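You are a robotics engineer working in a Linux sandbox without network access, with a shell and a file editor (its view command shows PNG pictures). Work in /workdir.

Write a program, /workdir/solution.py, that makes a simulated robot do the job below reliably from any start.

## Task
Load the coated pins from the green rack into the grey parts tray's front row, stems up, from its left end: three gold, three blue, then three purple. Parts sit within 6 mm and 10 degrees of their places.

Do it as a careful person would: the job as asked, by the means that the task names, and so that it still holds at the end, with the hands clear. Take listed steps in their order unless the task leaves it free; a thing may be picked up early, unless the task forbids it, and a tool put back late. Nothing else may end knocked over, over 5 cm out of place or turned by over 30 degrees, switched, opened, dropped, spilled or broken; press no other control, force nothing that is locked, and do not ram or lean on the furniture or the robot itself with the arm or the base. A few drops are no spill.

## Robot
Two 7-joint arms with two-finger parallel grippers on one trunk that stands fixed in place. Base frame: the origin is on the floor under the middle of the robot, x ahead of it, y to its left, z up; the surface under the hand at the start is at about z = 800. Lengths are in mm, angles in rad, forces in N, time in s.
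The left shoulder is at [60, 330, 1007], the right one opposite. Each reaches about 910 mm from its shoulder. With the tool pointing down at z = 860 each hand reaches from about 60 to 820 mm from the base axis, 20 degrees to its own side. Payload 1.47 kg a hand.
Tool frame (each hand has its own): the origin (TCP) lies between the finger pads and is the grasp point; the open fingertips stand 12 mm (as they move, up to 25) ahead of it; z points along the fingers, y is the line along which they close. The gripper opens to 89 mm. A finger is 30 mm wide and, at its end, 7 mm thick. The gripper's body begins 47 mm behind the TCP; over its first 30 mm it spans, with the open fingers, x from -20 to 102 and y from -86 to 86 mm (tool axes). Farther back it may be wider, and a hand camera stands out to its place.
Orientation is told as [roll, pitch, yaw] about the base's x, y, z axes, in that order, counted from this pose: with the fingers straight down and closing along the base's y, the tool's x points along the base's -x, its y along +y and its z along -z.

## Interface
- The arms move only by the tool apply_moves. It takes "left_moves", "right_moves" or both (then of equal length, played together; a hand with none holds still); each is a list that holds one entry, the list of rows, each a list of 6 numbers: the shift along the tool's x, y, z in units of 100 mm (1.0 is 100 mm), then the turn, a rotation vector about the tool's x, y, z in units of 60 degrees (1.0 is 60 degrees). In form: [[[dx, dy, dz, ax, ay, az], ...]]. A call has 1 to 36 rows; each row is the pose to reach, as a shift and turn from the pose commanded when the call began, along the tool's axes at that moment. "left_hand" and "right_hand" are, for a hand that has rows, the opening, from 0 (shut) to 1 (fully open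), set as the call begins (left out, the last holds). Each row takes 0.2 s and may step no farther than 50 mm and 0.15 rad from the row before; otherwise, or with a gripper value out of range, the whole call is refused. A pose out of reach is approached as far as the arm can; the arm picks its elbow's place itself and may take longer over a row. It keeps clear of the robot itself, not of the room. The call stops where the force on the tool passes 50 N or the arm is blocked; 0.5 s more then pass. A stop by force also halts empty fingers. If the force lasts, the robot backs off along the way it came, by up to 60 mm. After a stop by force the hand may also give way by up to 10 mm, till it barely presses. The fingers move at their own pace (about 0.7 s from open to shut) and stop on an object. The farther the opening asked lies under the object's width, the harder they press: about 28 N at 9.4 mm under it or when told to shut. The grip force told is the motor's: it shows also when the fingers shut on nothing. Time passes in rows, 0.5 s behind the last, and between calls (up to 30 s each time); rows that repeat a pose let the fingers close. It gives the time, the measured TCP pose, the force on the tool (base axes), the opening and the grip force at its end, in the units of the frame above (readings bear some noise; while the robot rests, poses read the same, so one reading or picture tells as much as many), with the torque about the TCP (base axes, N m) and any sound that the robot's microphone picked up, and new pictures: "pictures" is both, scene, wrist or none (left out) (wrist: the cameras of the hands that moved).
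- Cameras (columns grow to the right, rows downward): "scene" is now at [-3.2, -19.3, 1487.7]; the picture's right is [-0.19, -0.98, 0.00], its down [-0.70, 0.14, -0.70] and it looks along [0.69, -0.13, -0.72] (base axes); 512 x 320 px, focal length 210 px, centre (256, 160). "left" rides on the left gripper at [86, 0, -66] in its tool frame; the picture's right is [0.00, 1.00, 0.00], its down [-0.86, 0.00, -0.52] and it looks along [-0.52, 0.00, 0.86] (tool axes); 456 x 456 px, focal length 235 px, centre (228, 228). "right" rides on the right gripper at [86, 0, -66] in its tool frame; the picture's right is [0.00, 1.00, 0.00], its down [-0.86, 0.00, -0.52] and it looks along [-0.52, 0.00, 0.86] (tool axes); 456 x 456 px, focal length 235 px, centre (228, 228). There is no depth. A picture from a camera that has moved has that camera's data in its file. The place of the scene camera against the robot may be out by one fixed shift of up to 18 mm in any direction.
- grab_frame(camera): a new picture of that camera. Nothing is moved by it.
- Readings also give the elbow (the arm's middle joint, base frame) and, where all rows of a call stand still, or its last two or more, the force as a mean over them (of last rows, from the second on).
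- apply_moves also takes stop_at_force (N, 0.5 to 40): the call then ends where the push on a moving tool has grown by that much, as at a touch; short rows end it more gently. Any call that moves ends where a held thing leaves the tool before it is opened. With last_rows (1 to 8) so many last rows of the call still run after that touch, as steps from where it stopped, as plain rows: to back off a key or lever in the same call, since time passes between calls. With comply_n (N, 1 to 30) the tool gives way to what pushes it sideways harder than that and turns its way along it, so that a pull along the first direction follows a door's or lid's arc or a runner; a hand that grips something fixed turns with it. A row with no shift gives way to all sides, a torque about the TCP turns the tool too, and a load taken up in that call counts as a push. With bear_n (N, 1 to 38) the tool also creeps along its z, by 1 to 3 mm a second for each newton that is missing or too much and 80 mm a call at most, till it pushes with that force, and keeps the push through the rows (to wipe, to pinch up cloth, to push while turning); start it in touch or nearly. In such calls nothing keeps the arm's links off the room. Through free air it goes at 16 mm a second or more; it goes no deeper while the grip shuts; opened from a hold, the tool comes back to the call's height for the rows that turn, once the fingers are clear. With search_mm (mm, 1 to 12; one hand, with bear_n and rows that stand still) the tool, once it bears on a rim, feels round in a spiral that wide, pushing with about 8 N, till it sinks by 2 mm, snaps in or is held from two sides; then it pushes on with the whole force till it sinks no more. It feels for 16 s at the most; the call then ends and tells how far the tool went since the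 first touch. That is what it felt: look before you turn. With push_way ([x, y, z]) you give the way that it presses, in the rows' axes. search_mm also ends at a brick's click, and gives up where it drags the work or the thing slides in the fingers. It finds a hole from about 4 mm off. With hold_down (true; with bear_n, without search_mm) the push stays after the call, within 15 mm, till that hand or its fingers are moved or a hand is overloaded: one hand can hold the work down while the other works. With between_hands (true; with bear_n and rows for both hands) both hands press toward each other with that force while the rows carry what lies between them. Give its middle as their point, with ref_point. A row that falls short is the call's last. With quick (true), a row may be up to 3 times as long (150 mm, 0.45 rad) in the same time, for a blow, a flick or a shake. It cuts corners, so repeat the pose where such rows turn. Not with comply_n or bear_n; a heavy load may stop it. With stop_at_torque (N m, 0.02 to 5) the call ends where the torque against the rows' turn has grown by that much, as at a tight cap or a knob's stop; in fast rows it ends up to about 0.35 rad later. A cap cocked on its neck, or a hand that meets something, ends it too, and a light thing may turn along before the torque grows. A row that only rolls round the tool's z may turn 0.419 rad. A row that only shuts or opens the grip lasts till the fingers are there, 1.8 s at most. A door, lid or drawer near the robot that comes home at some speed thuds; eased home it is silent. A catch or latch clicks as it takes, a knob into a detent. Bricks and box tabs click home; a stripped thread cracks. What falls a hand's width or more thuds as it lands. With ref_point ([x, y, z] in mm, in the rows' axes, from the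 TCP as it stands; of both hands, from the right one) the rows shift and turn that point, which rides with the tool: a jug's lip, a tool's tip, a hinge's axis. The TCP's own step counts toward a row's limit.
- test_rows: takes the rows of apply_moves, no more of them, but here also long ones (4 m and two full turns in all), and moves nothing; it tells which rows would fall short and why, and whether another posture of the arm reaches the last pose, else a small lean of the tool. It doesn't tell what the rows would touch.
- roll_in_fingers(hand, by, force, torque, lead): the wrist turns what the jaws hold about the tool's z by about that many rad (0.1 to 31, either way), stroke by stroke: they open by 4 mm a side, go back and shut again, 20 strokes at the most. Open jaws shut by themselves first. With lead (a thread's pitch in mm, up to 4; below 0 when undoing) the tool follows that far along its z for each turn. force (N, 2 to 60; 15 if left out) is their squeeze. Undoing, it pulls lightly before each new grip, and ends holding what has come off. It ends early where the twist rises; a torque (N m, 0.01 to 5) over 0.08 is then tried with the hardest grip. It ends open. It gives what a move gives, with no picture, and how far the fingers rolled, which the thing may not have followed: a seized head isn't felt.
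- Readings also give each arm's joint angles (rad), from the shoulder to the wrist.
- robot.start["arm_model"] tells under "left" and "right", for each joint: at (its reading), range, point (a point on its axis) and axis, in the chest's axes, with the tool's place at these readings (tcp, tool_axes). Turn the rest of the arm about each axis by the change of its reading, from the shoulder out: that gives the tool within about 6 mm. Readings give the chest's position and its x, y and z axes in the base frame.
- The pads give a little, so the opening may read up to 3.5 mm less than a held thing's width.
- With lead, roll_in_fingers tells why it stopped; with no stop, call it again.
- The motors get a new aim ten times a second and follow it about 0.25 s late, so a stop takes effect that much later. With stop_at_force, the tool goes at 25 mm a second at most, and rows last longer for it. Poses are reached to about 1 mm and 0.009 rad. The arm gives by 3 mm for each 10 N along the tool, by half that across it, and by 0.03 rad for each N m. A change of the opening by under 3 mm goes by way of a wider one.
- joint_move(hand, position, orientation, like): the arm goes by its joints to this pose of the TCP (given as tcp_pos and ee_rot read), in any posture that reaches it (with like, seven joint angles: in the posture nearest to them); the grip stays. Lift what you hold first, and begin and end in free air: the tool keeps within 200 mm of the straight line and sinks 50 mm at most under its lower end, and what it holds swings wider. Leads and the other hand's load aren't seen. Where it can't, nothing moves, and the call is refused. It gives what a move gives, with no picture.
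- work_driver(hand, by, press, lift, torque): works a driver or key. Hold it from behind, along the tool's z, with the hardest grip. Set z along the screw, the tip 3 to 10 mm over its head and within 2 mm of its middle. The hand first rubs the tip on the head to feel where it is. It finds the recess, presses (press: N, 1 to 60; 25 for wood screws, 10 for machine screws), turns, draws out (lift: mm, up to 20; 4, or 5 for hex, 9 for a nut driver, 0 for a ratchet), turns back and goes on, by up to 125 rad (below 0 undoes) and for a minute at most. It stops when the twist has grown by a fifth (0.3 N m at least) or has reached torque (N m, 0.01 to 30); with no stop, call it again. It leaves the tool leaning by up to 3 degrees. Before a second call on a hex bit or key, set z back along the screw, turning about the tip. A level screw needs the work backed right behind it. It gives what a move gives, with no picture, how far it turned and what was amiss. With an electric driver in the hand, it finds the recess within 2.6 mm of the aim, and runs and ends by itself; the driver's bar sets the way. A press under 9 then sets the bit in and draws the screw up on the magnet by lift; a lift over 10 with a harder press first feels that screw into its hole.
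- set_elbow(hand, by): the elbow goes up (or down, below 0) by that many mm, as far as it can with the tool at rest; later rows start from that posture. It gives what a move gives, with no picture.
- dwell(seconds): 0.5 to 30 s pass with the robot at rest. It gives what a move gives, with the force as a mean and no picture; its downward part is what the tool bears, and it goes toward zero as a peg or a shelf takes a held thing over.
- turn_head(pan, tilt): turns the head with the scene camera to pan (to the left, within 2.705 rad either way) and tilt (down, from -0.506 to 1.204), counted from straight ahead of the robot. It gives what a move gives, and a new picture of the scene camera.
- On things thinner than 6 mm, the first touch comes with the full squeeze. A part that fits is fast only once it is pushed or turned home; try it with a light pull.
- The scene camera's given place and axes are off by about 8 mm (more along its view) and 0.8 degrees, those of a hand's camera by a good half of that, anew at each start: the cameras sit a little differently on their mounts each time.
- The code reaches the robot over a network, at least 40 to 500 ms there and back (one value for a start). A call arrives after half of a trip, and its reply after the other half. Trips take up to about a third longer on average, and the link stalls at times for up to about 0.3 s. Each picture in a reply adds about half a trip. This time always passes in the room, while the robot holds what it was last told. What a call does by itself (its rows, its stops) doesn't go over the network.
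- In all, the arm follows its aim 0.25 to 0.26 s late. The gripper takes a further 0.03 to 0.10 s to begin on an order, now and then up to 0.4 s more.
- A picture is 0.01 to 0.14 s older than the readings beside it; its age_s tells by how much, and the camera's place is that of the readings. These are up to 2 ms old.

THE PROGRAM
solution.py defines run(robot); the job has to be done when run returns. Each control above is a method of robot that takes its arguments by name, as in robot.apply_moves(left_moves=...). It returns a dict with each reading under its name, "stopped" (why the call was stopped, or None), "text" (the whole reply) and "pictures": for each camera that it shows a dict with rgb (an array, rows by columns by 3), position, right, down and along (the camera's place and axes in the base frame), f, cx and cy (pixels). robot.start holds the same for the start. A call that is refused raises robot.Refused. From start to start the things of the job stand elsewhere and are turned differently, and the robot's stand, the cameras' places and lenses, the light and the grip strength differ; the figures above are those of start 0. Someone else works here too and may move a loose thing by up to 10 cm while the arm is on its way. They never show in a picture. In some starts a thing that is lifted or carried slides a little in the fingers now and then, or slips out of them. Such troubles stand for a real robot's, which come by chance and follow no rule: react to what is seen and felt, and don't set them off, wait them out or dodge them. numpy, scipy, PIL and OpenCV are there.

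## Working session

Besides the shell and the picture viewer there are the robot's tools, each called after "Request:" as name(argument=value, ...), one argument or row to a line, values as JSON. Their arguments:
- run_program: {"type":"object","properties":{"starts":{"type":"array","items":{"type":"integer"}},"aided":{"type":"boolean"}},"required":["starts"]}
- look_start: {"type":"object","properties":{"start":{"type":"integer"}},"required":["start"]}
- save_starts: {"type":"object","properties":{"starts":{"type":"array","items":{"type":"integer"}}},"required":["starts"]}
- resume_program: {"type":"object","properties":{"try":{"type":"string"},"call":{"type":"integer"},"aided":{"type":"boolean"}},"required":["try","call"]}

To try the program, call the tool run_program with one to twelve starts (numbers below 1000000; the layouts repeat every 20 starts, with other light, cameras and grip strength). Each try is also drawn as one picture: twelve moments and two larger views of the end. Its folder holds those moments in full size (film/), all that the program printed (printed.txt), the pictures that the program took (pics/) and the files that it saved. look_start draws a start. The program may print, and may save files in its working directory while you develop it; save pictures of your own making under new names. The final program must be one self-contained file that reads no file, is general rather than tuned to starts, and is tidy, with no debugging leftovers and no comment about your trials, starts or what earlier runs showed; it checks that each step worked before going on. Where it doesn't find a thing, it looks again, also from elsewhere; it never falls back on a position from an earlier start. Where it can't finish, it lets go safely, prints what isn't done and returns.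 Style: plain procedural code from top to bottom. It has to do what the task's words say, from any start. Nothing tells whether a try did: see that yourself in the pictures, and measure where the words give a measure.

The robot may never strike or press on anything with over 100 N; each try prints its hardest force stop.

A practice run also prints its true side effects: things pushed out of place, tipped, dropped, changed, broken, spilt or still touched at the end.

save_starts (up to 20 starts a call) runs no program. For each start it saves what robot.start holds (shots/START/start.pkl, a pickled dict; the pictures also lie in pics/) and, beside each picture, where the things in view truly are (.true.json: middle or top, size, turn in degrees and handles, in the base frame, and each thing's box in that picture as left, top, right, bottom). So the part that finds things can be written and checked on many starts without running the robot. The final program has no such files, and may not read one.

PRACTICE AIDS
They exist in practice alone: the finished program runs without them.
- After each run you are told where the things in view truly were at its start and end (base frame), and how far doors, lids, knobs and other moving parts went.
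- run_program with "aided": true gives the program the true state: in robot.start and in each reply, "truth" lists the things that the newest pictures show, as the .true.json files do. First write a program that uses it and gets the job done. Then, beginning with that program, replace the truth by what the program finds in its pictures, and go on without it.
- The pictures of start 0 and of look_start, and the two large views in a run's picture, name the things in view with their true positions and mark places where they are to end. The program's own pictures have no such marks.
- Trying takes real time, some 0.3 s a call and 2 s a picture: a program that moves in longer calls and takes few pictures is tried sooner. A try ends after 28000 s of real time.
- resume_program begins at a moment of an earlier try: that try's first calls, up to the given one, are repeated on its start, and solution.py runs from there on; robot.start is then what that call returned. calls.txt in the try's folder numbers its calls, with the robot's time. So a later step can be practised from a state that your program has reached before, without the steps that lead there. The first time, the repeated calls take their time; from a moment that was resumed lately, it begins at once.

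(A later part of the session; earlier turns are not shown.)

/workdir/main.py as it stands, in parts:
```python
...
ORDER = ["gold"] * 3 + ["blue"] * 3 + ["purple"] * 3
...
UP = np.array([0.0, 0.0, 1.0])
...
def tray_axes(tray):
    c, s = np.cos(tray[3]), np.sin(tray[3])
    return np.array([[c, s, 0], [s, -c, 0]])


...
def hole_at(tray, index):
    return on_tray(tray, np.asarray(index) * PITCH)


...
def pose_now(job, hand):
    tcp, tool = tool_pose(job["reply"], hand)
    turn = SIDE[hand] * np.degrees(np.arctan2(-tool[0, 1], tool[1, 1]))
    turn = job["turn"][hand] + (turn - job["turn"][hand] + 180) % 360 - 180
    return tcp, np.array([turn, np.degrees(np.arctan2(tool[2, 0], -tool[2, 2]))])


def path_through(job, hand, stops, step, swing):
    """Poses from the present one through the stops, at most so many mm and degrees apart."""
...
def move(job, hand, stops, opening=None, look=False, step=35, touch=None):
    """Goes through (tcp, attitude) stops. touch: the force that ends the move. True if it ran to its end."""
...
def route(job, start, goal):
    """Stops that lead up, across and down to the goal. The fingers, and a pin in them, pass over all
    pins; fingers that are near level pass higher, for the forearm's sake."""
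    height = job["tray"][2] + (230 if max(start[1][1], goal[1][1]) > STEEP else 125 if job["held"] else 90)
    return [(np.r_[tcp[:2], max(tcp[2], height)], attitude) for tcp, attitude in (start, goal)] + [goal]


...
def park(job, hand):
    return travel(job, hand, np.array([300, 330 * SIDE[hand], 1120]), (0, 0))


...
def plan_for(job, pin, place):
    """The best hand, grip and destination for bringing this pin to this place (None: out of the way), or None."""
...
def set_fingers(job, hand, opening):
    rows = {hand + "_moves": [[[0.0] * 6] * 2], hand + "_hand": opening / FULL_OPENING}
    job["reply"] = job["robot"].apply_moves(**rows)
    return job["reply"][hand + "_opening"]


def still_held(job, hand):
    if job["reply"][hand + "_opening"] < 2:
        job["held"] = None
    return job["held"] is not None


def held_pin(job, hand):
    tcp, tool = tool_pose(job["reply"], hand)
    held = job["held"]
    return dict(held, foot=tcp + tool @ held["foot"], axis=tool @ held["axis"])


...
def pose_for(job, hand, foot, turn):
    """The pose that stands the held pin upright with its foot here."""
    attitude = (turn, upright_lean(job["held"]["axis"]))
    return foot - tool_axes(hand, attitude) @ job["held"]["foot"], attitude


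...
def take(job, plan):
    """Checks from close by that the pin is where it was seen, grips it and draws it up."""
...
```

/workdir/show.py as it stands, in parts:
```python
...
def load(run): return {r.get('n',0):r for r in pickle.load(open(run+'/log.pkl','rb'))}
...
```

```bash
cd /workdir && cat p2.py
```

```text
# ---------------------------------------------------------------- moving

def reach(hand, tcp, attitude):
    """How many mm the arm has to spare at this pose."""
    fingers = tool_axes(hand, attitude)[:, 2]
    wrist = tcp - 247 * fingers - [60, 330 * SIDE[hand], 1007]
    along = wrist @ fingers
    return 649 - np.hypot(along, np.linalg.norm(wrist - along * fingers) - 76)


def pose_now(job, hand):
    tcp, tool = tool_pose(job["reply"], hand)
    turn = SIDE[hand] * np.degrees(np.arctan2(-tool[0, 1], tool[1, 1]))
    turn = job["turn"][hand] + (turn - job["turn"][hand] + 180) % 360 - 180
    return tcp, np.array([turn, np.degrees(np.arctan2(tool[2, 0], -tool[2, 2]))])


def path_through(job, hand, stops, step, swing):
    """Poses from the present one through the stops, at most so many mm and degrees apart."""
    path = [pose_now(job, hand)]
    for tcp, attitude in stops:
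        start, first = path[-1]
        count = max(1, int(np.ceil(max(np.linalg.norm(tcp - start) / step, np.linalg.norm(attitude - first) / swing))))
        path += [(start + (tcp - start) * k / count, first + (attitude - first) * k / count) for k in range(1, count + 1)]
    return path[1:]


def rows_for(job, hand, path):
    here, tool = job["aim"][hand]
    rows = [np.r_[tool.T @ (tcp - here) / 100, Rotation.from_matrix(tool.T @ tool_axes(hand, attitude)).as_rotvec() * 3 / np.pi]
            for tcp, attitude in path]
    return {hand + "_moves": [np.array(rows).tolist()]}


def note_aim(job, hand, tcp, attitude):
    """Keeps track of the commanded pose, round which the reached poses scatter. A stop resets it."""
    here, tool = tool_pose(job["reply"], hand)
    aimed = tool_axes(hand, attitude)
    share = 1.0 if job["reply"]["stopped"] or np.linalg.norm(here - tcp) > 3.5 else 0.3
    turn = Rotation.from_matrix(tool @ aimed.T).as_rotvec()
    job["aim"][hand] = tcp + share * (here - tcp), Rotation.from_rotvec(share * turn).as_matrix() @ aimed


def move(job, hand, stops, opening=None, look=False, step=35, touch=None):
    """Goes through (tcp, attitude) stops. touch: the force that ends the move. True if it ran to its end."""
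    path = path_through(job, hand, stops, step, 7)
    path.append(path[-1])
    options = {} if touch is None else {"stop_at_force": touch}
    if opening is not None:
        options[hand + "_hand"] = opening / FULL_OPENING
    for part in np.array_split(np.arange(len(path)), (len(path) + 35) // 36):
        last = part[-1] == len(path) - 1
        rows = rows_for(job, hand, [path[k] for k in part])
        job["reply"] = job["robot"].apply_moves(pictures="wrist" if look and last else "none", **rows, **options)
        job["turn"][hand] = (path[part[0]][1][0] + path[part[-1]][1][0]) / 2
        job["turn"][hand] = pose_now(job, hand)[1][0]
        note_aim(job, hand, *path[part[-1]])
        if job["reply"]["stopped"]:
            return False
    return np.linalg.norm(pose_now(job, hand)[0] - path[-1][0]) < 12


def shift(job, hand, by, **options):
    tcp, attitude = pose_now(job, hand)
    return move(job, hand, [(tcp + by, attitude)], **options)


def route(job, start, goal):
    """Stops that lead up, across and down to the goal. The fingers, and a pin in them, pass over all
    pins; fingers that are near level pass higher, for the forearm's sake."""
    height = job["tray"][2] + (230 if max(start[1][1], goal[1][1]) > STEEP else 125 if job["held"] else 90)
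    return [(np.r_[tcp[:2], max(tcp[2], height)], attitude) for tcp, attitude in (start, goal)] + [goal]


def follow(job, hand, stops, opening=None, look=False):
    """Goes along a route, and raises a low elbow before the hand comes down at its end."""
    if stops[-1][1][1] > STEEP or job["reply"][hand + "_elbow"][2] < 1100:
        if not move(job, hand, stops[:-1], opening):
            return False
        if job["reply"][hand + "_elbow"][2] < 1250:
            job["reply"] = job["robot"].set_elbow(hand=hand, by=1280 - job["reply"][hand + "_elbow"][2])
        stops = stops[-1:]
    return move(job, hand, stops, opening, look)


def travel(job, hand, tcp, attitude, **options):
    return follow(job, hand, route(job, pose_now(job, hand), (tcp, attitude)), **options)


def park(job, hand):
    return travel(job, hand, np.array([300, 330 * SIDE[hand], 1120]), (0, 0))


def current_view(job, hand):
    if hand not in job["reply"]["pictures"]:
        job["reply"] = dict(job["reply"], pictures=job["robot"].grab_frame(camera=hand)["pictures"])
    return make_view(job["reply"], hand, job["error"].get(hand, np.zeros(6)))


def look_from(job, hand, camera, attitude=OVERHEAD):
    """A view with the hand's camera at this place, or as near to it as the arm reaches with ease."""
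    tcp = camera - tool_axes(hand, attitude) @ CAMERA
    while reach(hand, tcp, attitude) < 25:
        tcp = tcp + 10 * unit(np.array([200, 200 * SIDE[hand], tcp[2]]) - tcp)
    travel(job, hand, tcp, attitude, look=True, opening=None if job["held"] else OPENING)
    return current_view(job, hand)


# ---------------------------------------------------------------- finding things

def floor_level(job):
    return job["tray"][2] - TRAY_HEIGHT


def locate_tray(job, hand):
    """Looks for the tray, first over where it was last seen, then along the front of the bay."""
    error = job["error"].get(hand, np.zeros(6))
    spots = [on_tray(job["tray"], offset) + 250 * UP for offset in ((10, 70), (-10, 140))] if job["tray_seen"] else []
    spots += [np.array([x, y * SIDE[hand], 1130]) for x in (490, 580) for y in (20, -130, 200)]
    for spot in spots:
        tray = find_tray(look_from(job, hand, spot), error)
        if tray is not None:
            if job["tray_seen"] and hand in job["error"]:
                tray[2] = job["tray"][2]
            job["tray"], job["tray_seen"] = tray, True
            return True
    return False


def calibrate(job, hand):
    """Finds how the hand's camera really sits, and the tray's exact pose, from views of the bores."""
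    for spot in ((50, 70), (70, 20)):
        tray, error, sights = job["tray"], np.zeros(6), []
        for attitude, height in (((180, 30), 240), ((180, 5), 175), ((135, 15), 180), ((90, 25), 185), ((50, 5), 175)):
            side = tool_axes(hand, attitude)[:, 0] * [1, 1, 0]
            view = mount(look_from(job, hand, on_tray(tray, spot) + height * UP + (30 - attitude[1]) * 2 * side, attitude), error)
            lattice = find_lattice(view, tray[2])
            if lattice is None:
                continue
            centres, index = lattice
            index = index + np.round(np.median((centres - tray[:3]) @ tray_axes(tray).T / PITCH - index, axis=0))
            sights.append((view, index, project(view, centres)))
            tray, error, _ = solve_tray(sights, tray, np.zeros(6), 4.0)
        views = [mount(view, error) for view, _, _ in sights]
        tray = at_first_hole(views, tray) if len(views) >= 4 else None
        if tray is not None:
            sights = [(view, index, project(view, centres))
                      for view in views for index, centres, _ in [sight_holes(view, tray)]]
            tray, error, miss = solve_tray(sights, tray, error, 10.0)
            if miss < 0.6 and sum(len(index) >= 8 for _, index, _ in sights) >= 4:
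                job["tray"], job["error"][hand] = tray, error
                return True
        locate_tray(job, hand)
    return False


def use_hand(job, hand):
    """Makes this the working hand, with the other one out of its way and its camera calibrated."""
    if hand != job["hand"]:
        park(job, job["hand"])
        job["hand"] = hand
    return hand in job["error"] or calibrate(job, hand)


def seat_of(job, index):
    return hole_at(job["tray"], index) - DEPTH * UP


def survey(job, centre):
    """Looks round this point from three sides. Renews what is known of the pins that show there,
    unless they were seen from nearer by."""
    def distance(pin):
        return np.linalg.norm((waist(pin) - centre)[:2])

    hand, floor = job["hand"], floor_level(job)
    centre = np.r_[centre[:2], floor]
    views = [look_from(job, hand, centre + offset) for offset in ((-35, 0, 240), (-95, 70, 235), (-95, -70, 235))]
    seated = [dict(colour=colour, foot=seat_of(job, (0, k)), axis=UP) for k, colour in enumerate(ORDER)]
    near, far = [], []
    for pin in job["pins"]:
        shows = distance(pin) < 30 or sum(coverage(view, pin) is not None for view in views) >= 2
        limit = 130 if place_of(job, pin) is not None else pin["range"] + 10
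        (near if shows and distance(pin) < limit else far).append(pin)
    fixed = far + [pin for pin in seated if distance(pin) < 130]
    found = find_pins(views, floor, [(pin, 0.05) for pin in fixed] + [(pin, 1.0) for pin in near if stands(pin)])
    job["pins"] = far + [dict(pin, range=distance(pin)) for pin in found if distance(pin) < 220
                         and all(np.linalg.norm(waist(pin) - waist(other)) > 12 for other in far)]
    return views


def survey_rack(job):
    """Finds the green rack round the tray, then its pins and the racks' outlines."""
    floor = floor_level(job)
    for offset in ((40, -90), (40, -300), (-130, 60), (40, 260), (220, -150)):
        view = look_from(job, job["hand"], on_tray(job["tray"], offset) + 270 * UP)
        rack = find_block([view], "green", view["place"], 300, floor)
        if rack is None:
            continue
        views = survey(job, np.array(rack[:2]))
        blocks = [find_block(views, key, rack, 200, floor) for key in ("green", "block")]
        if blocks[0] is not None:
            job["racks"] = [block for block in blocks if block is not None]
            return True
    return False


def lacking(job):
    return [colour for colour in COLOURS if sum(pin["colour"] == colour for pin in job["pins"]) < ORDER.count(colour)]


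def search(job, centre):
    """Looks here, and then all round the tray, till every pin is accounted for."""
    offsets = ((60, -120), (50, 90), (-130, 90), (-130, -120), (200, -120), (60, -300), (60, 260), (-270, 0), (-150, -330))
    spots = [on_tray(job["tray"], offset) for offset in offsets]
    for spot in [centre] + sorted(spots, key=lambda spot: np.linalg.norm(spot - centre)):
        survey(job, spot)
        for _ in range(3):
            doubtful = [pin for pin in job["pins"] if pin["range"] > (100 if stands(pin) else 45) and place_of(job, pin) is None]
            if doubtful:
                survey(job, waist(doubtful[0]))
        if not lacking(job):
            break


def place_of(job, pin):
    """The place in the front row that this pin rightly fills, or None."""
    for k, colour in enumerate(ORDER):
        off = pin["foot"] - seat_of(job, (0, k))
        if pin["colour"] == colour and np.hypot(*off[:2]) < 3 and abs(off[2]) < 4.5 and stands(pin):
            return k
    return None


def open_places(job):
    filled = {place_of(job, pin) for pin in job["pins"]}
    return [k for k in range(len(ORDER)) if k not in filled]


# ---------------------------------------------------------------- planning

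def obstacles(job, but):
    """What stands about, as upright columns: x, y, half length, half width, yaw, rounding and top."""
    tray, floor = job["tray"], floor_level(job)
    columns = [(*tray[:2], 2000, 2000, 0, 0, floor)] + [(*rack, 0, floor + RACK_HEIGHT) for rack in job["racks"]]
    plate, handles, steel_pins = (127, 117, 142, 167, 0), (127, 117, 70, 206, -4), (222, 122, 39, 129, LENGTH - DEPTH)
    for behind, right, length, width, height in (plate, handles, steel_pins):
        columns.append((*on_tray(tray, (behind, right))[:2], length, width, tray[3], 0, tray[2] + height))
    for pin in job["pins"]:
        if pin is not but:
            standing = abs(pin["axis"][2])
            for h in (0, NECK - 3, LENGTH) if standing > 0.99 else np.linspace(2, LENGTH - 1, 14):
                x, y, z = pin["foot"] + h * pin["axis"]
                radius = RADIUS if h < NECK else STEM
                columns.append((x, y, 0, 0, 0, radius, z + radius * np.sqrt(1 - min(standing, 1) ** 2)))
    return np.array(columns)


def clearance(columns, points):
    points = points[points[:, 2] < max(columns[:, 6].max(), points[:, 2].min()) + 8]
    x, y, length, width, yaw, rounding, top = columns.T
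    dx, dy, above = points[:, :1] - x, points[:, 1:2] - y, points[:, 2:] - top
    a = np.abs(dx * np.cos(yaw) + dy * np.sin(yaw)) - length
    b = np.abs(dy * np.cos(yaw) - dx * np.sin(yaw)) - width
    beside = np.hypot(np.maximum(a, 0), np.maximum(b, 0)) + np.minimum(np.maximum(a, b), 0) - rounding
    return (np.hypot(np.maximum(beside, 0), np.maximum(above, 0)) + np.minimum(np.maximum(beside, above), 0)).min()


def gripper_points(inner, outer):
    """Points that fill the gripper while each finger is from inner to outer mm off the middle, in the tool's frame."""
    f = HALF_FINGER
    boxes = [((-27, 27), (-60, 60), (-130, -45), 7), ((64, 106), (-18, 18), (-130, -45), 7),
             ((-50, -27), (-22, 22), (-145, -80), 7), ((-50, 50), (-50, 50), (-200, -130), 12),
             ((-65, 65), (-65, 65), (-300, -200), 22)]
    for s in (1, -1):
        boxes += [((-f, f), (s * inner, s * (outer + 7)), (5, FINGERTIP), 3.3),
                  ((-f, f), (s * inner, s * (outer + 12)), (-18, 5), 4),
                  ((-f, f), (s * inner, s * (outer + 18)), (-26, -18), 4),
                  ((-f, f), (s * inner, s * (outer + 30)), (-45, -26), 5)]
    return np.concatenate([corners(*(np.linspace(a, b, int(abs(b - a) / step) + 2) for a, b in box))
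                           for *box, step in boxes])


GRIPPING, SHUT = gripper_points(RADIUS, OPENING / 2), gripper_points(0, 0)


def pose_cost(job, hand, tcp, attitude, columns, shape=GRIPPING):
    """How awkward this pose is, or None if the arm can't take it or the gripper would touch something."""
    tool = tool_axes(hand, attitude)
    wrist = tcp - 247 * tool[:, 2]
    bearing = np.degrees(np.arctan2(SIDE[hand] * wrist[1] - 330, wrist[0] - 60))
    beside_tray = (wrist - job["tray"][:3]) @ tray_axes(job["tray"])[1]
    spare = min(reach(hand, tcp, attitude), reach(hand, np.r_[tcp[:2], job["tray"][2] + 125], attitude))
    if spare < 12 or not -10 < attitude[0] - bearing < 320 or not -480 < beside_tray < 300:
        return None
    points = shape @ tool.T + tcp
    if clearance(columns, points[::17]) < 0.2 or clearance(columns, points) < 0.2:
        return None
    return 2 * max(0, 4 - clearance(columns, points + 4 * UP)) + 0.3 * max(0, 30 - spare)


def grips(hand, pin):
    """Ways to hold a pin: (cost, attitude, the pin's foot and axis in the tool's frame)."""
    if abs(pin["axis"][2]) > 0.99:
        attitudes = [(turn, lean) for turn in (180, 150, 210, 120, 90, 240) for lean in (0, 8, 15, 22, 30, 38)]
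    else:
        heading = SIDE[hand] * np.degrees(np.arctan2(-pin["axis"][1], -pin["axis"][0]))
        attitudes = [(turn, lean) for turn in heading + np.arange(-360, 541, 180) if -75 < turn < 340
                     for lean in (-35, -25, -17, -10, -5, 0, 10, 20, 30, 40)]
    for attitude in attitudes:
        axis = unit(tool_axes(hand, attitude).T @ pin["axis"] * [1, 0, 1])
        normal = np.array([-axis[2], 0, axis[0]])
        for bare in (DEPTH + 2.5, 15, 11.5, 24, 28, 32) + (() if stands(pin) else (4, -4, -12, -18)):
            for beyond in (8, 6.5, 5, 4, 3, 2, 1, 0, -1, -2.5, -4, -6):
                foot = FINGERTIP * UP - beyond * np.sign(normal[2] + 0.5) * normal - (bare + HALF_FINGER * abs(axis[0])) * axis
                body = foot + np.outer(np.arange(0.5, SHOULDER), axis)
                hold = np.sum((np.abs(body[:, 0]) < HALF_FINGER - 1) & (body[:, 2] < PAD_END - 0.5))
                if hold >= 7:
                    cost = max(0, 21 - hold) + 1.2 * np.clip(DEPTH + 2.5 - bare, 0, 10) + 0.04 * abs(attitude[0] - 180) + 0.1 * abs(beyond)
                    yield cost, attitude, foot, axis


def lowest_finger(foot, axis):
    """How far above a held pin's foot the fingers end."""
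    return (FINGERTIP * UP - foot) @ axis - HALF_FINGER * abs(axis[0])


def destinations(job, hand, place, foot, axis):
    """Where to put a pin held like this, best first: (cost, hole or None, tcp, attitude). The choices are
    its place, a spare hole in which to take it anew from above, and lying on the bench."""
    lean = upright_lean(axis)
    if place is None:
        holes = [(0, (2, column)) for column in range(0, COLUMNS, 2)]
    else:
        holes = [(0, (0, place))] + [(20 + 2 * row + k, (row, place + 2 + k)) for row in (0, 1) for k in (0, 1)]
    if -20 < lean < 86 and lowest_finger(foot, axis) > 11:
        short = max(0, DEPTH + 2 - lowest_finger(foot, axis))
        for cost, hole in holes:
            for turn in (90, 270, 180, 150, 210, 120) if lean < STEEP else (180, 160, 200, 135, 225, 90):
                attitude = (turn, lean)
                tcp = seat_of(job, hole) + short * UP - tool_axes(hand, attitude) @ foot
                yield cost + 0.3 * max(0, lean - 75) + (8 if turn == 270 else 0), hole, tcp, attitude
    attitude = (180, lean - 90) if lean > 0 else (0, lean + 90)
    if -50 < attitude[1] < 70:
        tool = tool_axes(hand, attitude)
        for right in (-60, 40):
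            tcp = on_tray(job["tray"], (-170, right))
            lowest = min((GRIPPING @ tool.T)[:, 2].min(), (tool @ foot)[2] - RADIUS)
            yield 50, None, np.r_[tcp[:2], floor_level(job) + 1 - lowest], attitude


def failures_at(job, spot):
    return [(hand, attitude) for hand, attitude, place in job["failed"] if np.linalg.norm(place - spot) < 4]


def setback(job, hand, attitude, spot):
    """The cost of trying again what has already failed at this spot."""
    return 15 * sum(h == hand and np.abs(np.subtract(a, attitude)).max() < 8 for h, a in failures_at(job, spot))


def best_destination(job, hand, place, foot, axis, columns, only_bench=False):
    best = None
    pins = columns[columns[:, 5] > 0]
    for cost, hole, tcp, attitude in destinations(job, hand, place, foot, axis):
        if (best is not None and cost >= best["cost"]) or (only_bench and hole is not None):
            continue
        if hole is not None and len(pins):
            gap = np.hypot(*(pins[:, :2] - hole_at(job["tray"], hole)[:2]).T) - pins[:, 5]
            if gap[pins[:, 6] > job["tray"][2]].min(initial=99) < (30 if place is None else RADIUS + 1):
                continue
        extra = pose_cost(job, hand, tcp, attitude, columns)
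        cost += 0 if hole is None else setback(job, hand, attitude, seat_of(job, hole))
        if extra is not None and (best is None or cost + extra < best["cost"]):
            best = dict(cost=cost + extra, hole=hole, tcp=tcp, attitude=attitude)
    return best


def in_reach(job, hand, poses):
    stops, start = [], pose_now(job, hand)
    for pose in poses:
        stops += route(job, start, pose)
        start = pose
    rows = rows_for(job, hand, path_through(job, hand, stops, 1000, 45))
    return "fall short" not in job["robot"].test_rows(**rows)["text"]


def plan_for(job, pin, place):
    """The best hand, grip and destination for bringing this pin to this place (None: out of the way), or None."""
    columns = obstacles(job, pin)
    options = [(cost + (0 if hand == job["hand"] else 25), hand, *grip) for hand in SIDE for cost, *grip in grips(hand, pin)]
    plans = []
    for cost, hand, attitude, foot, axis in sorted(options, key=lambda option: option[0]):
        if len(plans) > 12 or (plans and cost > plans[0]["cost"] + 3):
            break
        tcp = pin["foot"] - tool_axes(hand, attitude) @ foot
        extra = pose_cost(job, hand, tcp, attitude, columns)
        goal = None if extra is None else best_destination(job, hand, place, foot, axis, columns)
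        if goal is not None:
            extra += setback(job, hand, attitude, waist(pin))
            plans.append(dict(cost=cost + extra + goal["cost"], hand=hand, pin=pin, place=place, foot=foot,
                              tcp=tcp, attitude=attitude, goal=goal))
            plans.sort(key=lambda plan: plan["cost"])
    for plan in plans:
        if in_reach(job, plan["hand"], [(plan["tcp"], plan["attitude"]), (plan["goal"]["tcp"], plan["goal"]["attitude"])]):
            return plan
    return None


def pushes(hand, pin):
    """Ways to push a lying pin along itself with the shut fingers: (cost, tcp, attitude, stroke,
    points along the pin's axis as it should then lie)."""
    for way, veer, length in itertools.product((1, -1), (0, 20, -20, 35, -35), (40, 20)):
        line = line_of(pin)[::way]
        ahead = unit((line[-1] - line[0]) * [1, 1, 0])
        aside = np.cross(UP, ahead)
        stroke = length * (np.cos(np.radians(veer)) * ahead + np.sin(np.radians(veer)) * aside)
        far_end = line[0] + (stroke @ ahead + np.sqrt(LENGTH**2 - (stroke @ aside) ** 2)) * ahead
        after = np.linspace(line[0] + stroke, far_end, len(line))[::way]
        heading = SIDE[hand] * np.degrees(np.arctan2(ahead[1], ahead[0]))
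        for quarter, lean, side in itertools.product(range(-1, 6), (0, 15, 30), (0, 2, -2, 4, -4, 8, -8, 11, -11)):
            attitude = (heading + 90 * quarter, lean)
            if 45 < attitude[0] < 300 and (lean == 0 if quarter % 2 else abs(side) < 5):
                tips = corners((-HALF_FINGER, HALF_FINGER), (-7, 7), (FINGERTIP - RADIUS, FINGERTIP)) @ tool_axes(hand, attitude).T
                tcp = line[0] - (4 + (tips @ ahead).max()) * ahead + side * aside - (tips[:, 2].min() - 0.3) * UP
                yield 0.05 * abs(veer) + 0.1 * lean + 0.4 * abs(side) - 0.05 * length, tcp, attitude, stroke, after


def push_plan(job, pin):
    """The best push that brings a pin on the bench into the open, or toward the robot, or None."""
    columns = obstacles(job, pin)
    walls = columns[columns[:, 6] > floor_level(job) + 2 * RADIUS]
    options = []
    for hand in SIDE:
        for cost, tcp, attitude, stroke, after in pushes(hand, pin):
            cost += 0.15 * stroke[0] - min(clearance(walls, after[3:8]), 25) + (0 if hand == job["hand"] else 25)
            if clearance(walls, np.r_[after, (after + line_of(pin)) / 2]) > 1:
                options.append((cost + setback(job, hand, attitude, waist(pin)), hand, tcp, attitude, stroke))
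    for _, hand, tcp, attitude, stroke in sorted(options, key=lambda option: option[0]):
        if (all(pose_cost(job, hand, tcp + part * stroke, attitude, columns, SHUT) is not None for part in (0, 1, 0.35, 0.7))
                and in_reach(job, hand, [(tcp, attitude), (tcp + stroke, attitude)])):
            return dict(hand=hand, pin=pin, tcp=tcp, attitude=attitude, stroke=stroke)
    return None


def clearing_plan(job, stray):
    """A plan that takes a standing pin beside this fallen one out of the way, or None."""
    def distance(pin):
        return np.linalg.norm((line_of(stray)[2:9] - pin["foot"])[:, :2], axis=1).min()

    for pin in sorted((pin for pin in job["pins"] if stands(pin) and distance(pin) < 50), key=distance):
        plan = plan_for(job, pin, None)
        if plan is not None:
            return plan
    return None


def rescue_plan(job, pin, place):
    """A plan for a fallen pin: to grip it, or else to make room round it."""
    plan = plan_for(job, pin, place)
    if plan is not None and len(failures_at(job, waist(pin))) < 2:
        return plan
    on_bench = line_of(pin)[:, 2].min() < floor_level(job) + 2 * RADIUS
    return (push_plan(job, pin) if on_bench else None) or clearing_plan(job, pin) or plan


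def next_plan(job):
    """A plan for a fallen pin, else for the first open place, or None. Pins that stand outside the
    rack go before those in it."""
    places = open_places(job)
    for pin in job["pins"]:
        if not stands(pin) and sum(stands(other) and other["colour"] == pin["colour"] for other in job["pins"]) < 3:
            return rescue_plan(job, pin, next(place for place in places if ORDER[place] == pin["colour"]))
    rack = np.r_[job["racks"][0][:2], floor_level(job)]
    pins = [pin for pin in job["pins"] if stands(pin) and pin["colour"] == ORDER[places[0]] and place_of(job, pin) is None]
    for pin in sorted(pins, key=lambda pin: (np.linalg.norm(pin["foot"] - rack) < 90, pin["foot"][0])):
        plan = plan_for(job, pin, places[0])
        if plan is not None:
            return plan
    return None
```

```bash
cd /workdir && cat p3.py; cat build.sh; cat devtail.py droptail.py cfg.py
```

```text
# ---------------------------------------------------------------- handling a pin

def set_fingers(job, hand, opening):
    rows = {hand + "_moves": [[[0.0] * 6] * 2], hand + "_hand": opening / FULL_OPENING}
    job["reply"] = job["robot"].apply_moves(**rows)
    return job["reply"][hand + "_opening"]


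def still_held(job, hand):
    if job["reply"][hand + "_opening"] < 2:
        job["held"] = None
    return job["held"] is not None


def held_pin(job, hand):
    tcp, tool = tool_pose(job["reply"], hand)
    held = job["held"]
    return dict(held, foot=tcp + tool @ held["foot"], axis=tool @ held["axis"])


def hold_as(job, hand, pin, width):
    tcp, tool = tool_pose(job["reply"], hand)
    job["held"] = dict(colour=pin["colour"], width=width, foot=tool.T @ (pin["foot"] - tcp) * [1, 0, 1],
                       axis=unit(tool.T @ pin["axis"] * [1, 0, 1]))


def pose_for(job, hand, foot, turn):
    """The pose that stands the held pin upright with its foot here."""
    attitude = (turn, upright_lean(job["held"]["axis"]))
    return foot - tool_axes(hand, attitude) @ job["held"]["foot"], attitude


def let_go(job, hand):
    set_fingers(job, hand, OPENING)
    job["held"] = None
    shift(job, hand, 50 * UP, step=12)


def take(job, plan):
    """Checks from close by that the pin is where it was seen, grips it and draws it up."""
    hand, pin, attitude = plan["hand"], plan["pin"], plan["attitude"]
    if not travel(job, hand, plan["tcp"] + 55 * UP, attitude, opening=OPENING, look=True):
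        return False
    view, = without([current_view(job, hand)], [other for other in job["pins"] if other is not pin])
    tool = tool_axes(hand, attitude)
    standing = abs(pin["axis"][2]) > 0.99
    seen = fit_pin(pin["views"] + [view], pin, [3, 3, 0.3, 0.02, 0.02] if standing else [3, 3, 3, 0.1, 3], tool[:, 1])
    cover = coverage(view, seen)
    if cover is not None and cover < 0.5:
        return False
    tcp = seen["foot"] - tool @ plan["foot"]
    move(job, hand, [(tcp + 55 * UP, attitude), (tcp - (0 if standing else 1) * UP, attitude)], step=5, touch=5)
    if pose_now(job, hand)[0][2] < tcp[2] + 3.5:
        hold_as(job, hand, seen, 2 * RADIUS)
        if abs(set_fingers(job, hand, 0) - 2 * RADIUS) < 2.5 and shift(job, hand, 22 * UP, step=5, touch=15):
            job["pins"] = [other for other in job["pins"] if other is not pin]
            return True
    let_go(job, hand)
    return False


def push(job, plan):
    """Pushes a lying pin gently with the shut fingers. True if the stroke ran to its end."""
    hand, tcp, attitude = plan["hand"], plan["tcp"], plan["attitude"]
    done = travel(job, hand, tcp + 55 * UP, attitude, opening=0) and move(job, hand, [(tcp, attitude)], step=4, touch=4)
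    if pose_now(job, hand)[0][2] < tcp[2] + 2.5:
        done = move(job, hand, [(np.r_[(tcp + plan["stroke"])[:2], pose_now(job, hand)[0][2]], attitude)], step=3, touch=4)
        shift(job, hand, -2 * unit(plan["stroke"]))
    shift(job, hand, 50 * UP, step=12)
    return done


def measure_slide(job, hand):
    """Looks at a pin that has slid down to its stem, against the empty part of the tray."""
    travel(job, hand, on_tray(job["tray"], (45, 50)) + 125 * UP, (180, pose_now(job, hand)[1][1]), look=True)
    if not still_held(job, hand):
        return
    view = current_view(job, hand)
    view = dict(view, free=np.ones_like(view["free"]), block=np.zeros_like(view["block"]))
    across = tool_pose(job["reply"], hand)[1][:, 1]
    fits = [fit_pin([view], held_pin(job, hand), [0.1, 0.5, 12, 6, 0.1], across, slide) for slide in (0, -12, -20, -28)]
    hold_as(job, hand, max(fits, key=lambda fit: fit["match"]), job["reply"][hand + "_opening"])


def walled_in(job, hand):
    """Feels whether the held pin's foot is in a hole: lifted a little, it then can't move sideways."""
    shift(job, hand, 3 * UP)
    tcp, attitude = pose_now(job, hand)
    walls = []
    for side in (5, -5):
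        if move(job, hand, [(tcp + side * tool_axes(hand, attitude)[:, 1], attitude)], step=0.8, touch=3):
            return False
        walls.append(pose_now(job, hand)[0])
    move(job, hand, [(np.mean(walls, 0), attitude)])
    return still_held(job, hand)


def carry_over(job, hand, hole, turn):
    """Carries the held pin over the tray's empty rows to above this hole. Gives the hole's middle as
    seen from there, or None if the pin is gone or the tray can't be found."""
    for _ in range(3):
        goal = pose_for(job, hand, hole_at(job["tray"], hole) + 45 * UP, turn)
        stops = route(job, pose_now(job, hand), goal)
        behind = stops[1][0] + 35 * tray_axes(job["tray"])[0]
        if np.linalg.norm((stops[0][0] - stops[1][0])[:2]) > 70 and reach(hand, behind, goal[1]) > 10:
            stops.insert(1, (behind, goal[1]))
        arrived = follow(job, hand, stops, look=True)
        if not still_held(job, hand):
            return None
        if not arrived:
            continue
        index, centres, share = sight_holes(current_view(job, hand), job["tray"])
        if share is None:
            return hole_at(job["tray"], hole)
        off = np.median(centres - hole_at(job["tray"], index), axis=0) if share > 0.5 else None
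        if off is not None and np.linalg.norm(off) < 1.5:
            return hole_at(job["tray"], hole) + off
        if not follow_tray(job):
            return None
    return None


def press_in(job, hand, force, feel_round):
    """Lets the held pin sink under a light push, then takes the push off. Meanwhile the hand gives way
    sideways, or feels round for the hole."""
    way = tool_pose(job["reply"], hand)[1].T @ -UP
    options = {"search_mm": 4} if feel_round else {"comply_n": 1.5}
    rows = {hand + "_moves": [[[0.0] * 6] * (3 if feel_round else 16)]}
    job["reply"] = job["robot"].apply_moves(bear_n=force, push_way=way.tolist(), **rows, **options)
    tcp, tool = tool_pose(job["reply"], hand)
    job["aim"][hand] = tcp - GIVE * max(0, job["reply"][hand + "_wrist_force"][2]) * UP, tool
    shift(job, hand, 0 * UP)


def seat(job, hand, hole, turn):
    """Lowers the held pin into this hole. True once its foot is felt to be in."""
    middle = None
    for attempt, aside in enumerate((0, 0, 0, 4, -4, 8, -8)):
        if still_held(job, hand) and middle is None:
            middle = carry_over(job, hand, hole, turn)
        if not still_held(job, hand) or middle is None:
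            return False
        if job["reply"][hand + "_opening"] < job["held"]["width"] - 1.5:
            measure_slide(job, hand)
            middle = None
            continue
        firm = job["held"]["width"] > 2 * RADIUS - 1.5
        target = middle + aside * tool_axes(hand, (turn, 0))[:, 0] + (5 if firm else 12) * UP
        tcp, attitude = pose_for(job, hand, target, turn)
        move(job, hand, [(np.r_[tcp[:2], pose_now(job, hand)[0][2]], attitude), (tcp, attitude)], step=5, touch=4)
        if still_held(job, hand):
            press_in(job, hand, 10 if firm else 6, attempt > 0)
        if not still_held(job, hand):
            return False
        sunk = middle[2] - held_pin(job, hand)["foot"][2]
        if sunk > 8 and job["reply"][hand + "_opening"] > 2 * RADIUS - 1.5:
            return True
        if walled_in(job, hand):
            shift(job, hand, -4 * UP, step=2, touch=3)
            return still_held(job, hand)
        if job["held"] is not None and sunk < 0:
            job["held"]["foot"] = job["held"]["foot"] + sunk * job["held"]["axis"]
        shift(job, hand, 8 * UP)
    return False


def lay_down(job, hand):
    """Lays the held pin flat on the bench in front of the tray. Gives the spot."""
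    held = job["held"]
    goal = best_destination(job, hand, 0, held["foot"], held["axis"], obstacles(job, None), only_bench=True)
    if goal is None:
        goal = dict(tcp=on_tray(job["tray"], (-170, 0)) - (TRAY_HEIGHT - FINGERTIP) * UP, attitude=(180, 0))
    travel(job, hand, goal["tcp"] + 50 * UP, goal["attitude"])
    if still_held(job, hand):
        move(job, hand, [(goal["tcp"], goal["attitude"])], step=4, touch=3)
    spot = pose_now(job, hand)[0]
    let_go(job, hand)
    return spot


def put(job, plan):
    """Brings the held pin where the plan says. True if it is then seen in its place."""
    hand, hole, colour = plan["hand"], plan["goal"]["hole"], plan["pin"]["colour"]
    if hole is None or not seat(job, hand, hole, plan["goal"]["attitude"][0]):
        if hole is not None and job["held"] is not None:
            job["failed"].append((hand, plan["goal"]["attitude"], seat_of(job, hole)))
        job["spot"] = pose_now(job, hand)[0] if job["held"] is None else lay_down(job, hand)
        return False
    let_go(job, hand)
    job["spot"] = seat_of(job, hole)
    if hole != (0, plan["place"]):
        return False
    view = look_from(job, hand, job["spot"] + [-80, 0, 210])
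    pin = fit_pin([view], dict(colour=colour, foot=job["spot"], axis=UP, range=0.0), [0.05, 0.05, 0.1, 0.02, 0.02])
    if pin["match"] < 0.6:
        return False
    job["pins"].append(pin)
    return True


# ---------------------------------------------------------------- the job

def follow_tray(job):
    """Finds the tray anew; the pins in their places go along with it."""
    placed = [(pin, place_of(job, pin)) for pin in job["pins"]]
    found = locate_tray(job, job["hand"])
    for pin, place in placed:
        if place is not None:
            pin["foot"] = seat_of(job, (0, place))
    return found


def look_again(job):
    """Takes stock after something unforeseen: the tray, the rack, and any pin that is unaccounted for."""
    follow_tray(job)
    job["pins"] = [pin for pin in job["pins"] if place_of(job, pin) is not None]
    survey_rack(job)
    search(job, job["spot"])


def set_up(job):
    """Finds the tray, picks the hand that reaches the work best, calibrates it and finds the pins."""
    for hand in SIDE:
        park(job, hand)
    for hand in SIDE:
        if hand != job["hand"]:
            park(job, job["hand"])
            job["hand"] = hand
        if locate_tray(job, hand):
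            break
    else:
        return "the tray was not found"
    work = [on_tray(job["tray"], offset) + 30 * UP for offset in ((0, 170), (150, -160))]
    hands = sorted(SIDE, key=lambda hand: -min(reach(hand, point, (180, 15)) for point in work))
    if not any(use_hand(job, hand) for hand in hands):
        return "no hand camera could be calibrated on the tray"
    if not survey_rack(job):
        return "the green rack was not found"
    job["spot"] = np.r_[job["racks"][0][:2], floor_level(job)]
    if lacking(job):
        search(job, job["spot"])
    return None


def load_tray(job):
    """Fills the places from the left. Gives what went wrong, or None once the row is seen to be complete."""
    fruitless = 0
    for _ in range(36):
        if not open_places(job):
            follow_tray(job)
            job["spot"] = hole_at(job["tray"], (0, len(ORDER) // 2))
            survey(job, job["spot"])
            if not open_places(job):
                return None
            search(job, job["spot"])
            continue
        plan = next_plan(job)
        if plan is None:
            fruitless += 1
            if fruitless > 2:
                return "no further pin could be found and gripped"
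            look_again(job)
        elif plan["hand"] != job["hand"]:
            job["spot"] = waist(plan["pin"])
            if not use_hand(job, plan["hand"]):
                return "the other hand's camera could not be calibrated"
            look_again(job)
        elif not (push if "stroke" in plan else take)(job, plan):
            job["spot"] = waist(plan["pin"])
            job["failed"].append((plan["hand"], plan["attitude"], job["spot"]))
            look_again(job)
        elif "stroke" in plan:
            job["spot"] = waist(plan["pin"]) + plan["stroke"]
            look_again(job)
        elif not put(job, plan):
            look_again(job)
    return "the attempts were used up"


def run(robot):
    job = dict(robot=robot, reply=robot.start, hand="left", turn=dict(left=0.0, right=0.0), error={},
               aim={hand: tool_pose(robot.start, hand) for hand in SIDE},
               tray=np.array([0, 0, BENCH_LEVEL + TRAY_HEIGHT, 0]), tray_seen=False,
               racks=[], pins=[], held=None, spot=None, failed=[])
    try:
        trouble = set_up(job) or load_tray(job)
    except robot.Refused as refusal:
        trouble = f"a call was refused ({refusal})"
    if job["held"] is not None:
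        lay_down(job, job["hand"])
    park(job, job["hand"])
    if trouble is None:
        print("All nine pins are seen in their places.")
    else:
        print(f"Not done, as {trouble}. Still open, counted from the left:",
              ", ".join(f"place {k + 1} ({ORDER[k]})" for k in open_places(job)) or "the last check")
cd /workdir; cat p1.py p2.py p3.py > main.py; cat main.py "$@" > solution.py; python3 -c "import solution"


# ==== DEV ====
import pickle, time, traceback
_LOG = []
def _fmt(x):
    if isinstance(x, np.ndarray): return str(np.round(x, 1).tolist())
    if isinstance(x, (float, np.floating)): return str(round(float(x), 2))
    if isinstance(x, (tuple, list)): return '(' + ' '.join(_fmt(y) for y in x) + ')'
    if isinstance(x, dict): return '{' + ' '.join(k + '=' + _fmt(v) for k, v in x.items() if k not in ('views', 'robot', 'reply', 'told', 'grey', 'pin')) + '}' if 'grey' not in x else 'view'
    return str(x)
def _say(*a):
    open('out.txt', 'a').write(' '.join(_fmt(x) for x in a) + '\n')
_STACK = []
class _Proxy:
    def __init__(s, robot): s.r = robot; s.start = robot.start; s.Refused = robot.Refused; s.n = 0; s.cmd = {h: tool_pose(robot.start, h) for h in SIDE}
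    def __getattr__(s, name):
        f = getattr(s.r, name)
        def g(**k):
            r = f(**k); s.n += 1
            if name == 'test_rows':
                if 'short' in r['text']: _say(s.n, 'test', r['text'][:200])
                return r
            _LOG.append(dict(r, tag='/'.join(_STACK), n=s.n))
            if name == 'set_elbow': _say(s.n, 'ELBOW', k, r[k['hand'] + '_elbow'], r[k['hand'] + '_tcp_pos'], r['stopped'])
            if name == 'apply_moves':
                h = 'left' if 'left_moves' in k else 'right'
                p, R = tool_pose(r, h)
                row = np.array(k[h + '_moves'][0][-1]); c, C = s.cmd[h]
                s.cmd[h] = (p, R) if r['stopped'] else (c + C @ row[:3] * 100, C @ Rotation.from_rotvec(row[3:] * np.pi / 3).as_matrix())
                _LOG[-1]['cmd'] = s.cmd[h]; _LOG[-1]['args'] = k
                _say(s.n, '/'.join(_STACK[-2:]), h[0], 't', r['time_s'], p, 'F', np.array(r[h + '_wrist_force']), 'op', r[h + '_opening'], r[h + '_gripper_force'], (r['stopped'] or '')[:75], [k[:40] for k in r if 'reach' in k or 'sound' in k or 'hear' in k] or '')
            return r
        return g
def _wrap(name, show=None):
    f = globals()[name]
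    def g(*a, **k):
        _STACK.append(name); t = time.process_time()
        try: r = f(*a, **k)
        finally: _STACK.pop()
        _say('  <', name, _fmt(r) if show is None else show(a, r), 'cpu', round(time.process_time() - t, 1))
        return r
    globals()[name] = g
def _pins(job): return ' '.join(p['colour'][0] + _fmt(p['foot'] + 32.5 * p['axis']) + ('' if p['axis'][2] > 0.9999 else _fmt(p['axis'] * 100)) + '%.2f' % p.get('match', 0) for p in job['pins'])
_wrap('locate_tray', lambda a, r: (r, a[0]['tray'][:3], np.degrees(a[0]['tray'][3])))
_wrap('calibrate', lambda a, r: (r, a[0]['tray'][:3], a[0]['error']))
_wrap('survey', lambda a, r: _pins(a[0]))
_wrap('survey_rack', lambda a, r: (r, a[0]['racks']))
_wrap('put', lambda a, r: (r, a[0]['pins'][-1].get('match', 0) if a[0]['pins'] else 0))
_wrap('measure_slide', lambda a, r: a[0]['held'])
_wrap('take', lambda a, r: (r, a[0]['held']))
for _n in ('next_plan', 'push', 'seat', 'walled_in', 'carry_over', 'lay_down', 'let_go', 'search', 'park'): _wrap(_n)
_run = run
def run(robot):
    try: _run(_Proxy(robot))
    except Exception: _say(traceback.format_exc()); raise
    finally: pickle.dump([robot.start] + _LOG, open('log.pkl', 'wb'))

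_carry = carry_over
_rng = []
_drops = [0]
def carry_over(job, hand, hole, turn):
    if not _rng: _rng.append(np.random.default_rng([SEED, int(job['robot'].start['pictures']['scene']['rgb'].sum())]))
    rng = _rng[0]
    if _drops[0] < MAXDROPS and abs(upright_lean(job['held']['axis'])) < 45 and rng.random() < PDROP:
        _drops[0] += 1
        goal = pose_for(job, hand, hole_at(job["tray"], hole) + 45 * UP, turn)
        stops = route(job, pose_now(job, hand), goal)
        behind = stops[1][0] + 35 * tray_axes(job["tray"])[0]
        if np.linalg.norm((stops[0][0] - stops[1][0])[:2]) > 70 and reach(hand, behind, goal[1]) > 10:
            stops.insert(1, (behind, goal[1]))
        path = path_through(job, hand, stops, 35, 7)
        k = rng.integers(len(path))
        move(job, hand, path[:k] + [(path[k][0] + np.r_[rng.normal(0, 4, 2), 0], path[k][1] + [0, rng.normal(0, 5)])])
        _say('DROP at', held_pin(job, hand)['foot'], k, len(path))
        set_fingers(job, hand, 20); set_fingers(job, hand, 20); set_fingers(job, hand, 0)
        if not still_held(job, hand): return None
    return _carry(job, hand, hole, turn)
SEED, MAXDROPS, PDROP = 1, 3, 0.35
```

```bash
cd /workdir && cat sm.py lg.sh t_pl.py t_ch.py kin.py; ls; ls runs | tail -30; python3 - <<'E'
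import pickle
L=pickle.load(open('runs/018_start16/log.pkl','rb'))
for r in L[::-1]:
    if r.get('truth'):
        for t in r['truth'][:30]: print(t)
        break
E
```

```text
import sys,re,glob,pickle,numpy as np
for run in sorted(glob.glob('runs/%s_*'%sys.argv[1]),key=lambda s:int(s.split('start')[1])):
    txt=open(run+'/out.txt').read().split('\n'); ev=[]; n=0
    for i,l in enumerate(txt):
        m=re.match(r'(\d+) ',l)
        if m: n=int(m[1])
        if l.startswith('DROP'): ev.append('\n   %d %s'%(n,l.replace(', ',',')))
        elif 'left the tool' in l: ev.append('\n   %d SLIP %s'%(n,re.search(r'\[.*?\]',l)[0]))
        elif '< search' in l:
            s=[x for x in txt[:i] if '< survey ' in x][-1]
            ev.append(' '.join(re.findall(r'\w\[[^\]]*\]\[[^\]]*\][\d.]+',s)).replace(', ',',') or 'nostray')
        elif 'walled_in' in l and '<' in l: ev.append('w' if 'False' in l else 'W')
        elif '< take (False' in l: ev.append('takeX%d'%n)
        elif '< seat False' in l and 'None' not in txt[i-1]: ev.append('seatX%d'%n)
        elif '< put (False' in l and 'seat False' not in txt[i-1]: ev.append('putX%d'%n)
        elif '< next_plan None' in l: ev.append('NOPLAN%d'%n)
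        elif '< push' in l: ev.append('push%d%s'%(n,'X' if 'False' in l else ''))
        elif '< next_plan' in l and 'place=None' in l: ev.append('clear%d'%n)
        elif '< next_plan' in l:
            m=re.search(r'cost=([\d.]+) hand=(\w).*?goal=.*?hole=(\(.*?\)|None)',l)
            if m and float(m[1])>12: ev.append('plan(%s,%s,%s)'%(m[1],m[2],m[3]))
        elif '< measure' in l: ev.append('STEM%d'%n)
        elif '< lay_down' in l: ev.append('lay%d'%n)
        elif '< calibrate (False' in l or 'locate_tray (False' in l: ev.append('CALX%d'%n)
        elif 'ELBOW' in l: ev.append('E')
        elif 'Error' in l: ev.append(l)
        elif 'stopped' in l and 'as much as' not in l and 'it sank' not in l: ev.append('STOP%d:%s'%(n,l.split('stopped')[1][20:70]))
    print(run[5:],n,' '.join(ev))
# usage: lg.sh run from to   (call numbers)
awk -v a=$2 -v b=$3 '/^[0-9]/{n=$1} n>=a&&n<=b' $1/out.txt | grep -v "settle\|< let_go\|< park\|< carry_over \[" | sed 's/the force on the tool changed by as much as//; s/stopped in row/STOP/; s/(right hand)://; s/(left hand)://; s/ cpu [0-9.]*$//; s/, /,/g' | cut -c1-${4:-260}
import time,numpy as np, main
from main import *
main.in_reach=lambda *a:True
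def mk(dx,dy,hand,placed,stray,c='gold',gone=None):
    tray=np.array([531.2+dx,-141.6+dy,840,np.radians(1)])
    job=dict(tray=tray,hand=hand,failed=[],racks=[(612+dx,4+dy,86,35,0),(615+dx,120+dy,38,62,0)],pins=[])
    rack=[('gold',544,21),('gold',612,21),('gold',680,21),('blue',544,-13),('blue',578,21),('blue',646,21),('purple',578,-13),('purple',612,-13),('purple',646,-13)]
    for k,(col,x,y) in enumerate(rack):
        if k<placed: job['pins'].append(dict(colour=col,foot=seat_of(job,(0,k)),axis=UP))
        elif k>placed: job['pins'].append(dict(colour=col,foot=np.array([x+dx,y+dy,808.]),axis=UP))
    ax=unit(np.array(stray[1],float))
    job['pins'].append(dict(colour=ORDER[placed],foot=np.array(stray[0],float)-32.5*ax,axis=ax))
    return job
def fmt(p):
    if p is None: return None
    return {k:(np.round(v,1).tolist() if k not in('hand','pin','goal','place') else (waist(v).round().tolist() if k=='pin' else (v['hole'],np.round(v['attitude']).tolist()) if k=='goal' else v)) for k,v in p.items()}
if __name__=='__main__':
  for a in [(50,150,'left',1,((681,199,806),(1,-.05,0))),(50,50,'right',1,((684,51,830),(.17,-1,0))),(50,150,'left',2,((797,178,806),(.82,-.57,0))),(50,50,'right',2,((593,5,806),(-1,.1,0))),(0,150,'left',2,((527,-33,846),(-.81,-.59,0))),(0,0,'right',5,((511,-200,806),(0.02,1,0)))]:
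    job=mk(*a); t=time.process_time(); p=next_plan(job); print(round(time.process_time()-t,1),fmt(p))
from t_pl import *
job=mk(50,150,'left',1,((681,199,806),(1,-.05,0)))
pin=job['pins'][-1]
job['pins']=[pin]
columns=obstacles(job,pin)
walls = columns[columns[:, 6] > floor_level(job) + 2 * RADIUS]
n=0;best=[]
for cost,tcp,att,stroke,after in pushes('left',pin):
    if abs(att[0]-180)>20: continue
    c=clearance(walls, np.r_[after, (after + line_of(pin)) / 2])
    pts=SHUT@tool_axes('left',att).T+tcp
    best.append((round(min(clearance(columns[1:],pts+k*stroke) for k in (0,.5,1)),1),round(c,1),tcp.round(1).tolist(),np.round(att).tolist(),stroke.round().tolist(),round(reach('left',tcp,att))))
best.sort(reverse=True)
for b in best[:12]: print(b)
print(fmt(push_plan(job,pin)))
import numpy as np
from scipy.spatial.transform import Rotation as Rot
from scipy.optimize import least_squares
def fk(m,q,all_=False):
    R=np.eye(3); t=np.zeros(3); pts=[]
    for i in range(7):
        p=np.array(m['point'][i]); a=np.array(m['axis'][i]); a=a/np.linalg.norm(a)
        pts.append(R@p+t)
        Ri=Rot.from_rotvec(a*(q[i]-m['at'][i])).as_matrix()
        t=t+R@(p-Ri@p); R=R@Ri
    out=R@np.array(m['tcp'])+t+[0,0,1007], R@np.array(m['tool_axes']).T
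    return out+(np.array(pts)+[0,0,1007],) if all_ else out
aided_v1.py
build.sh
cal.py
cal0.pkl
cal1.pkl
cal2.pkl
cal3.pkl
cal4.pkl
cal6.pkl
cfg.py
dev.py
devtail.py
droptail.py
exp1.py
exptail.py
kin.py
lg.sh
lib0.py
m.png
m2.png
m_scene.png
main.py
main_v1.py
mont.py
mot.py
p1.py
p2.py
p3.py
pics
runs
sc.pkl
shots
show.py
sm.py
solution.py
start0
t_bias.py
t_cal.py
t_cal2.py
t_cal3.py
t_cal4.py
t_cal5.py
t_ch.py
t_cmd.py
t_col.py
t_el.py
t_fk.py
t_held.py
t_held2.py
t_off.py
t_pin.py
t_pl.py
t_plan.py
t_put.py
t_sc.py
t_sc2.py
t_shape.py
t_sv.py
t_tray.py
t_tray2.py
t_tray3.py
t_z.py
tab.py
vis.py
012_start19
012_start4
012_start5
013_start20
013_start21
013_start22
013_start23
013_start24
013_start25
013_start26
013_start27
013_start28
013_start29
013_start30
013_start31
014_start24
014_start26
015_start24
016_start24
017_start10
017_start24
017_start26
017_start29
017_start8
017_start9
018_start14
018_start15
018_start16
018_start17
019_start2
{'name': 'coated pin', 'centre': [617.0, 94.0, 816.0], 'size': [12.0, 12.0, 65.0], 'yaw': -153.0, 'tilt': 70, 'foot_top_z': [799.0, 834.0]}
{'name': 'coated pin', 'centre': [581.0, 9.0, 855.0], 'size': [12.0, 12.0, 65.0], 'yaw': -180.0, 'tilt': 0, 'foot_top_z': [823.0, 888.0]}
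{'name': 'coated pin', 'centre': [628.0, 171.0, 840.0], 'size': [12.0, 12.0, 65.0], 'yaw': -90.0, 'tilt': 0, 'foot_top_z': [808.0, 873.0]}
{'name': 'coated pin', 'centre': [696.0, 171.0, 840.0], 'size': [12.0, 12.0, 65.0], 'yaw': -90.0, 'tilt': 0, 'foot_top_z': [808.0, 873.0]}
{'name': 'coated pin', 'centre': [644.0, 9.0, 855.0], 'size': [12.0, 12.0, 65.0], 'yaw': -90.0, 'tilt': 0, 'foot_top_z': [823.0, 888.0]}
{'name': 'coated pin', 'centre': [582.0, -113.0, 855.0], 'size': [12.0, 12.0, 65.0], 'yaw': -100.0, 'tilt': 0, 'foot_top_z': [823.0, 888.0]}
{'name': 'coated pin', 'centre': [696.0, 137.0, 840.0], 'size': [12.0, 12.0, 65.0], 'yaw': -90.0, 'tilt': 0, 'foot_top_z': [808.0, 873.0]}
{'name': 'coated pin', 'centre': [662.0, 136.0, 840.0], 'size': [12.0, 12.0, 65.0], 'yaw': -91.0, 'tilt': 0, 'foot_top_z': [808.0, 873.0]}
```

```bash
cd /workdir && cat > stattail.py <<'E'

def load_tray(job):
    rng = np.random.default_rng([7, int(job['robot'].start['pictures']['scene']['rgb'].sum())])
    hand = job['hand']
    for place in range(9):
        pins = sorted([p for p in job['pins'] if p['colour'] == ORDER[place]], key=lambda p: p['foot'][0])
        if not pins: continue
        pin = pins[0]
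        plan = plan_for(job, pin, place)
        if plan is None or plan['hand'] != hand or not take(job, plan):
            job['pins'] = [p for p in job['pins'] if p is not pin]
            continue
        hole, turn = plan['goal']['hole'], plan['goal']['attitude'][0]
        goal = pose_for(job, hand, hole_at(job["tray"], hole) + 45 * UP, turn)
        stops = route(job, pose_now(job, hand), goal)
        behind = stops[1][0] + 35 * tray_axes(job["tray"])[0]
        stops.insert(1, (behind, goal[1]))
        path = path_through(job, hand, stops, 35, 7)
        k = rng.integers(len(path))
        move(job, hand, path[:k] + [(path[k][0] + np.r_[rng.normal(0, 3, 2), 0], path[k][1] + [0, rng.normal(0, 4)])])
        if not still_held(job, hand): continue
        foot = held_pin(job, hand)['foot']
        set_fingers(job, hand, 20); job['held'] = None
        job['robot'].dwell(seconds=4)
        r = job['robot'].grab_frame(camera='scene')
        pickle.dump((foot, k, len(path), job['tray'], r.get('truth')), open('stat.pkl', 'ab'))
    park(job, hand)
    r = job['robot'].grab_frame(camera='scene')
    pickle.dump((None, 0, 0, job['tray'], r.get('truth')), open('stat.pkl', 'ab'))
    return None
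E
sh build.sh devtail.py stattail.py
```

```text
(no output)
```

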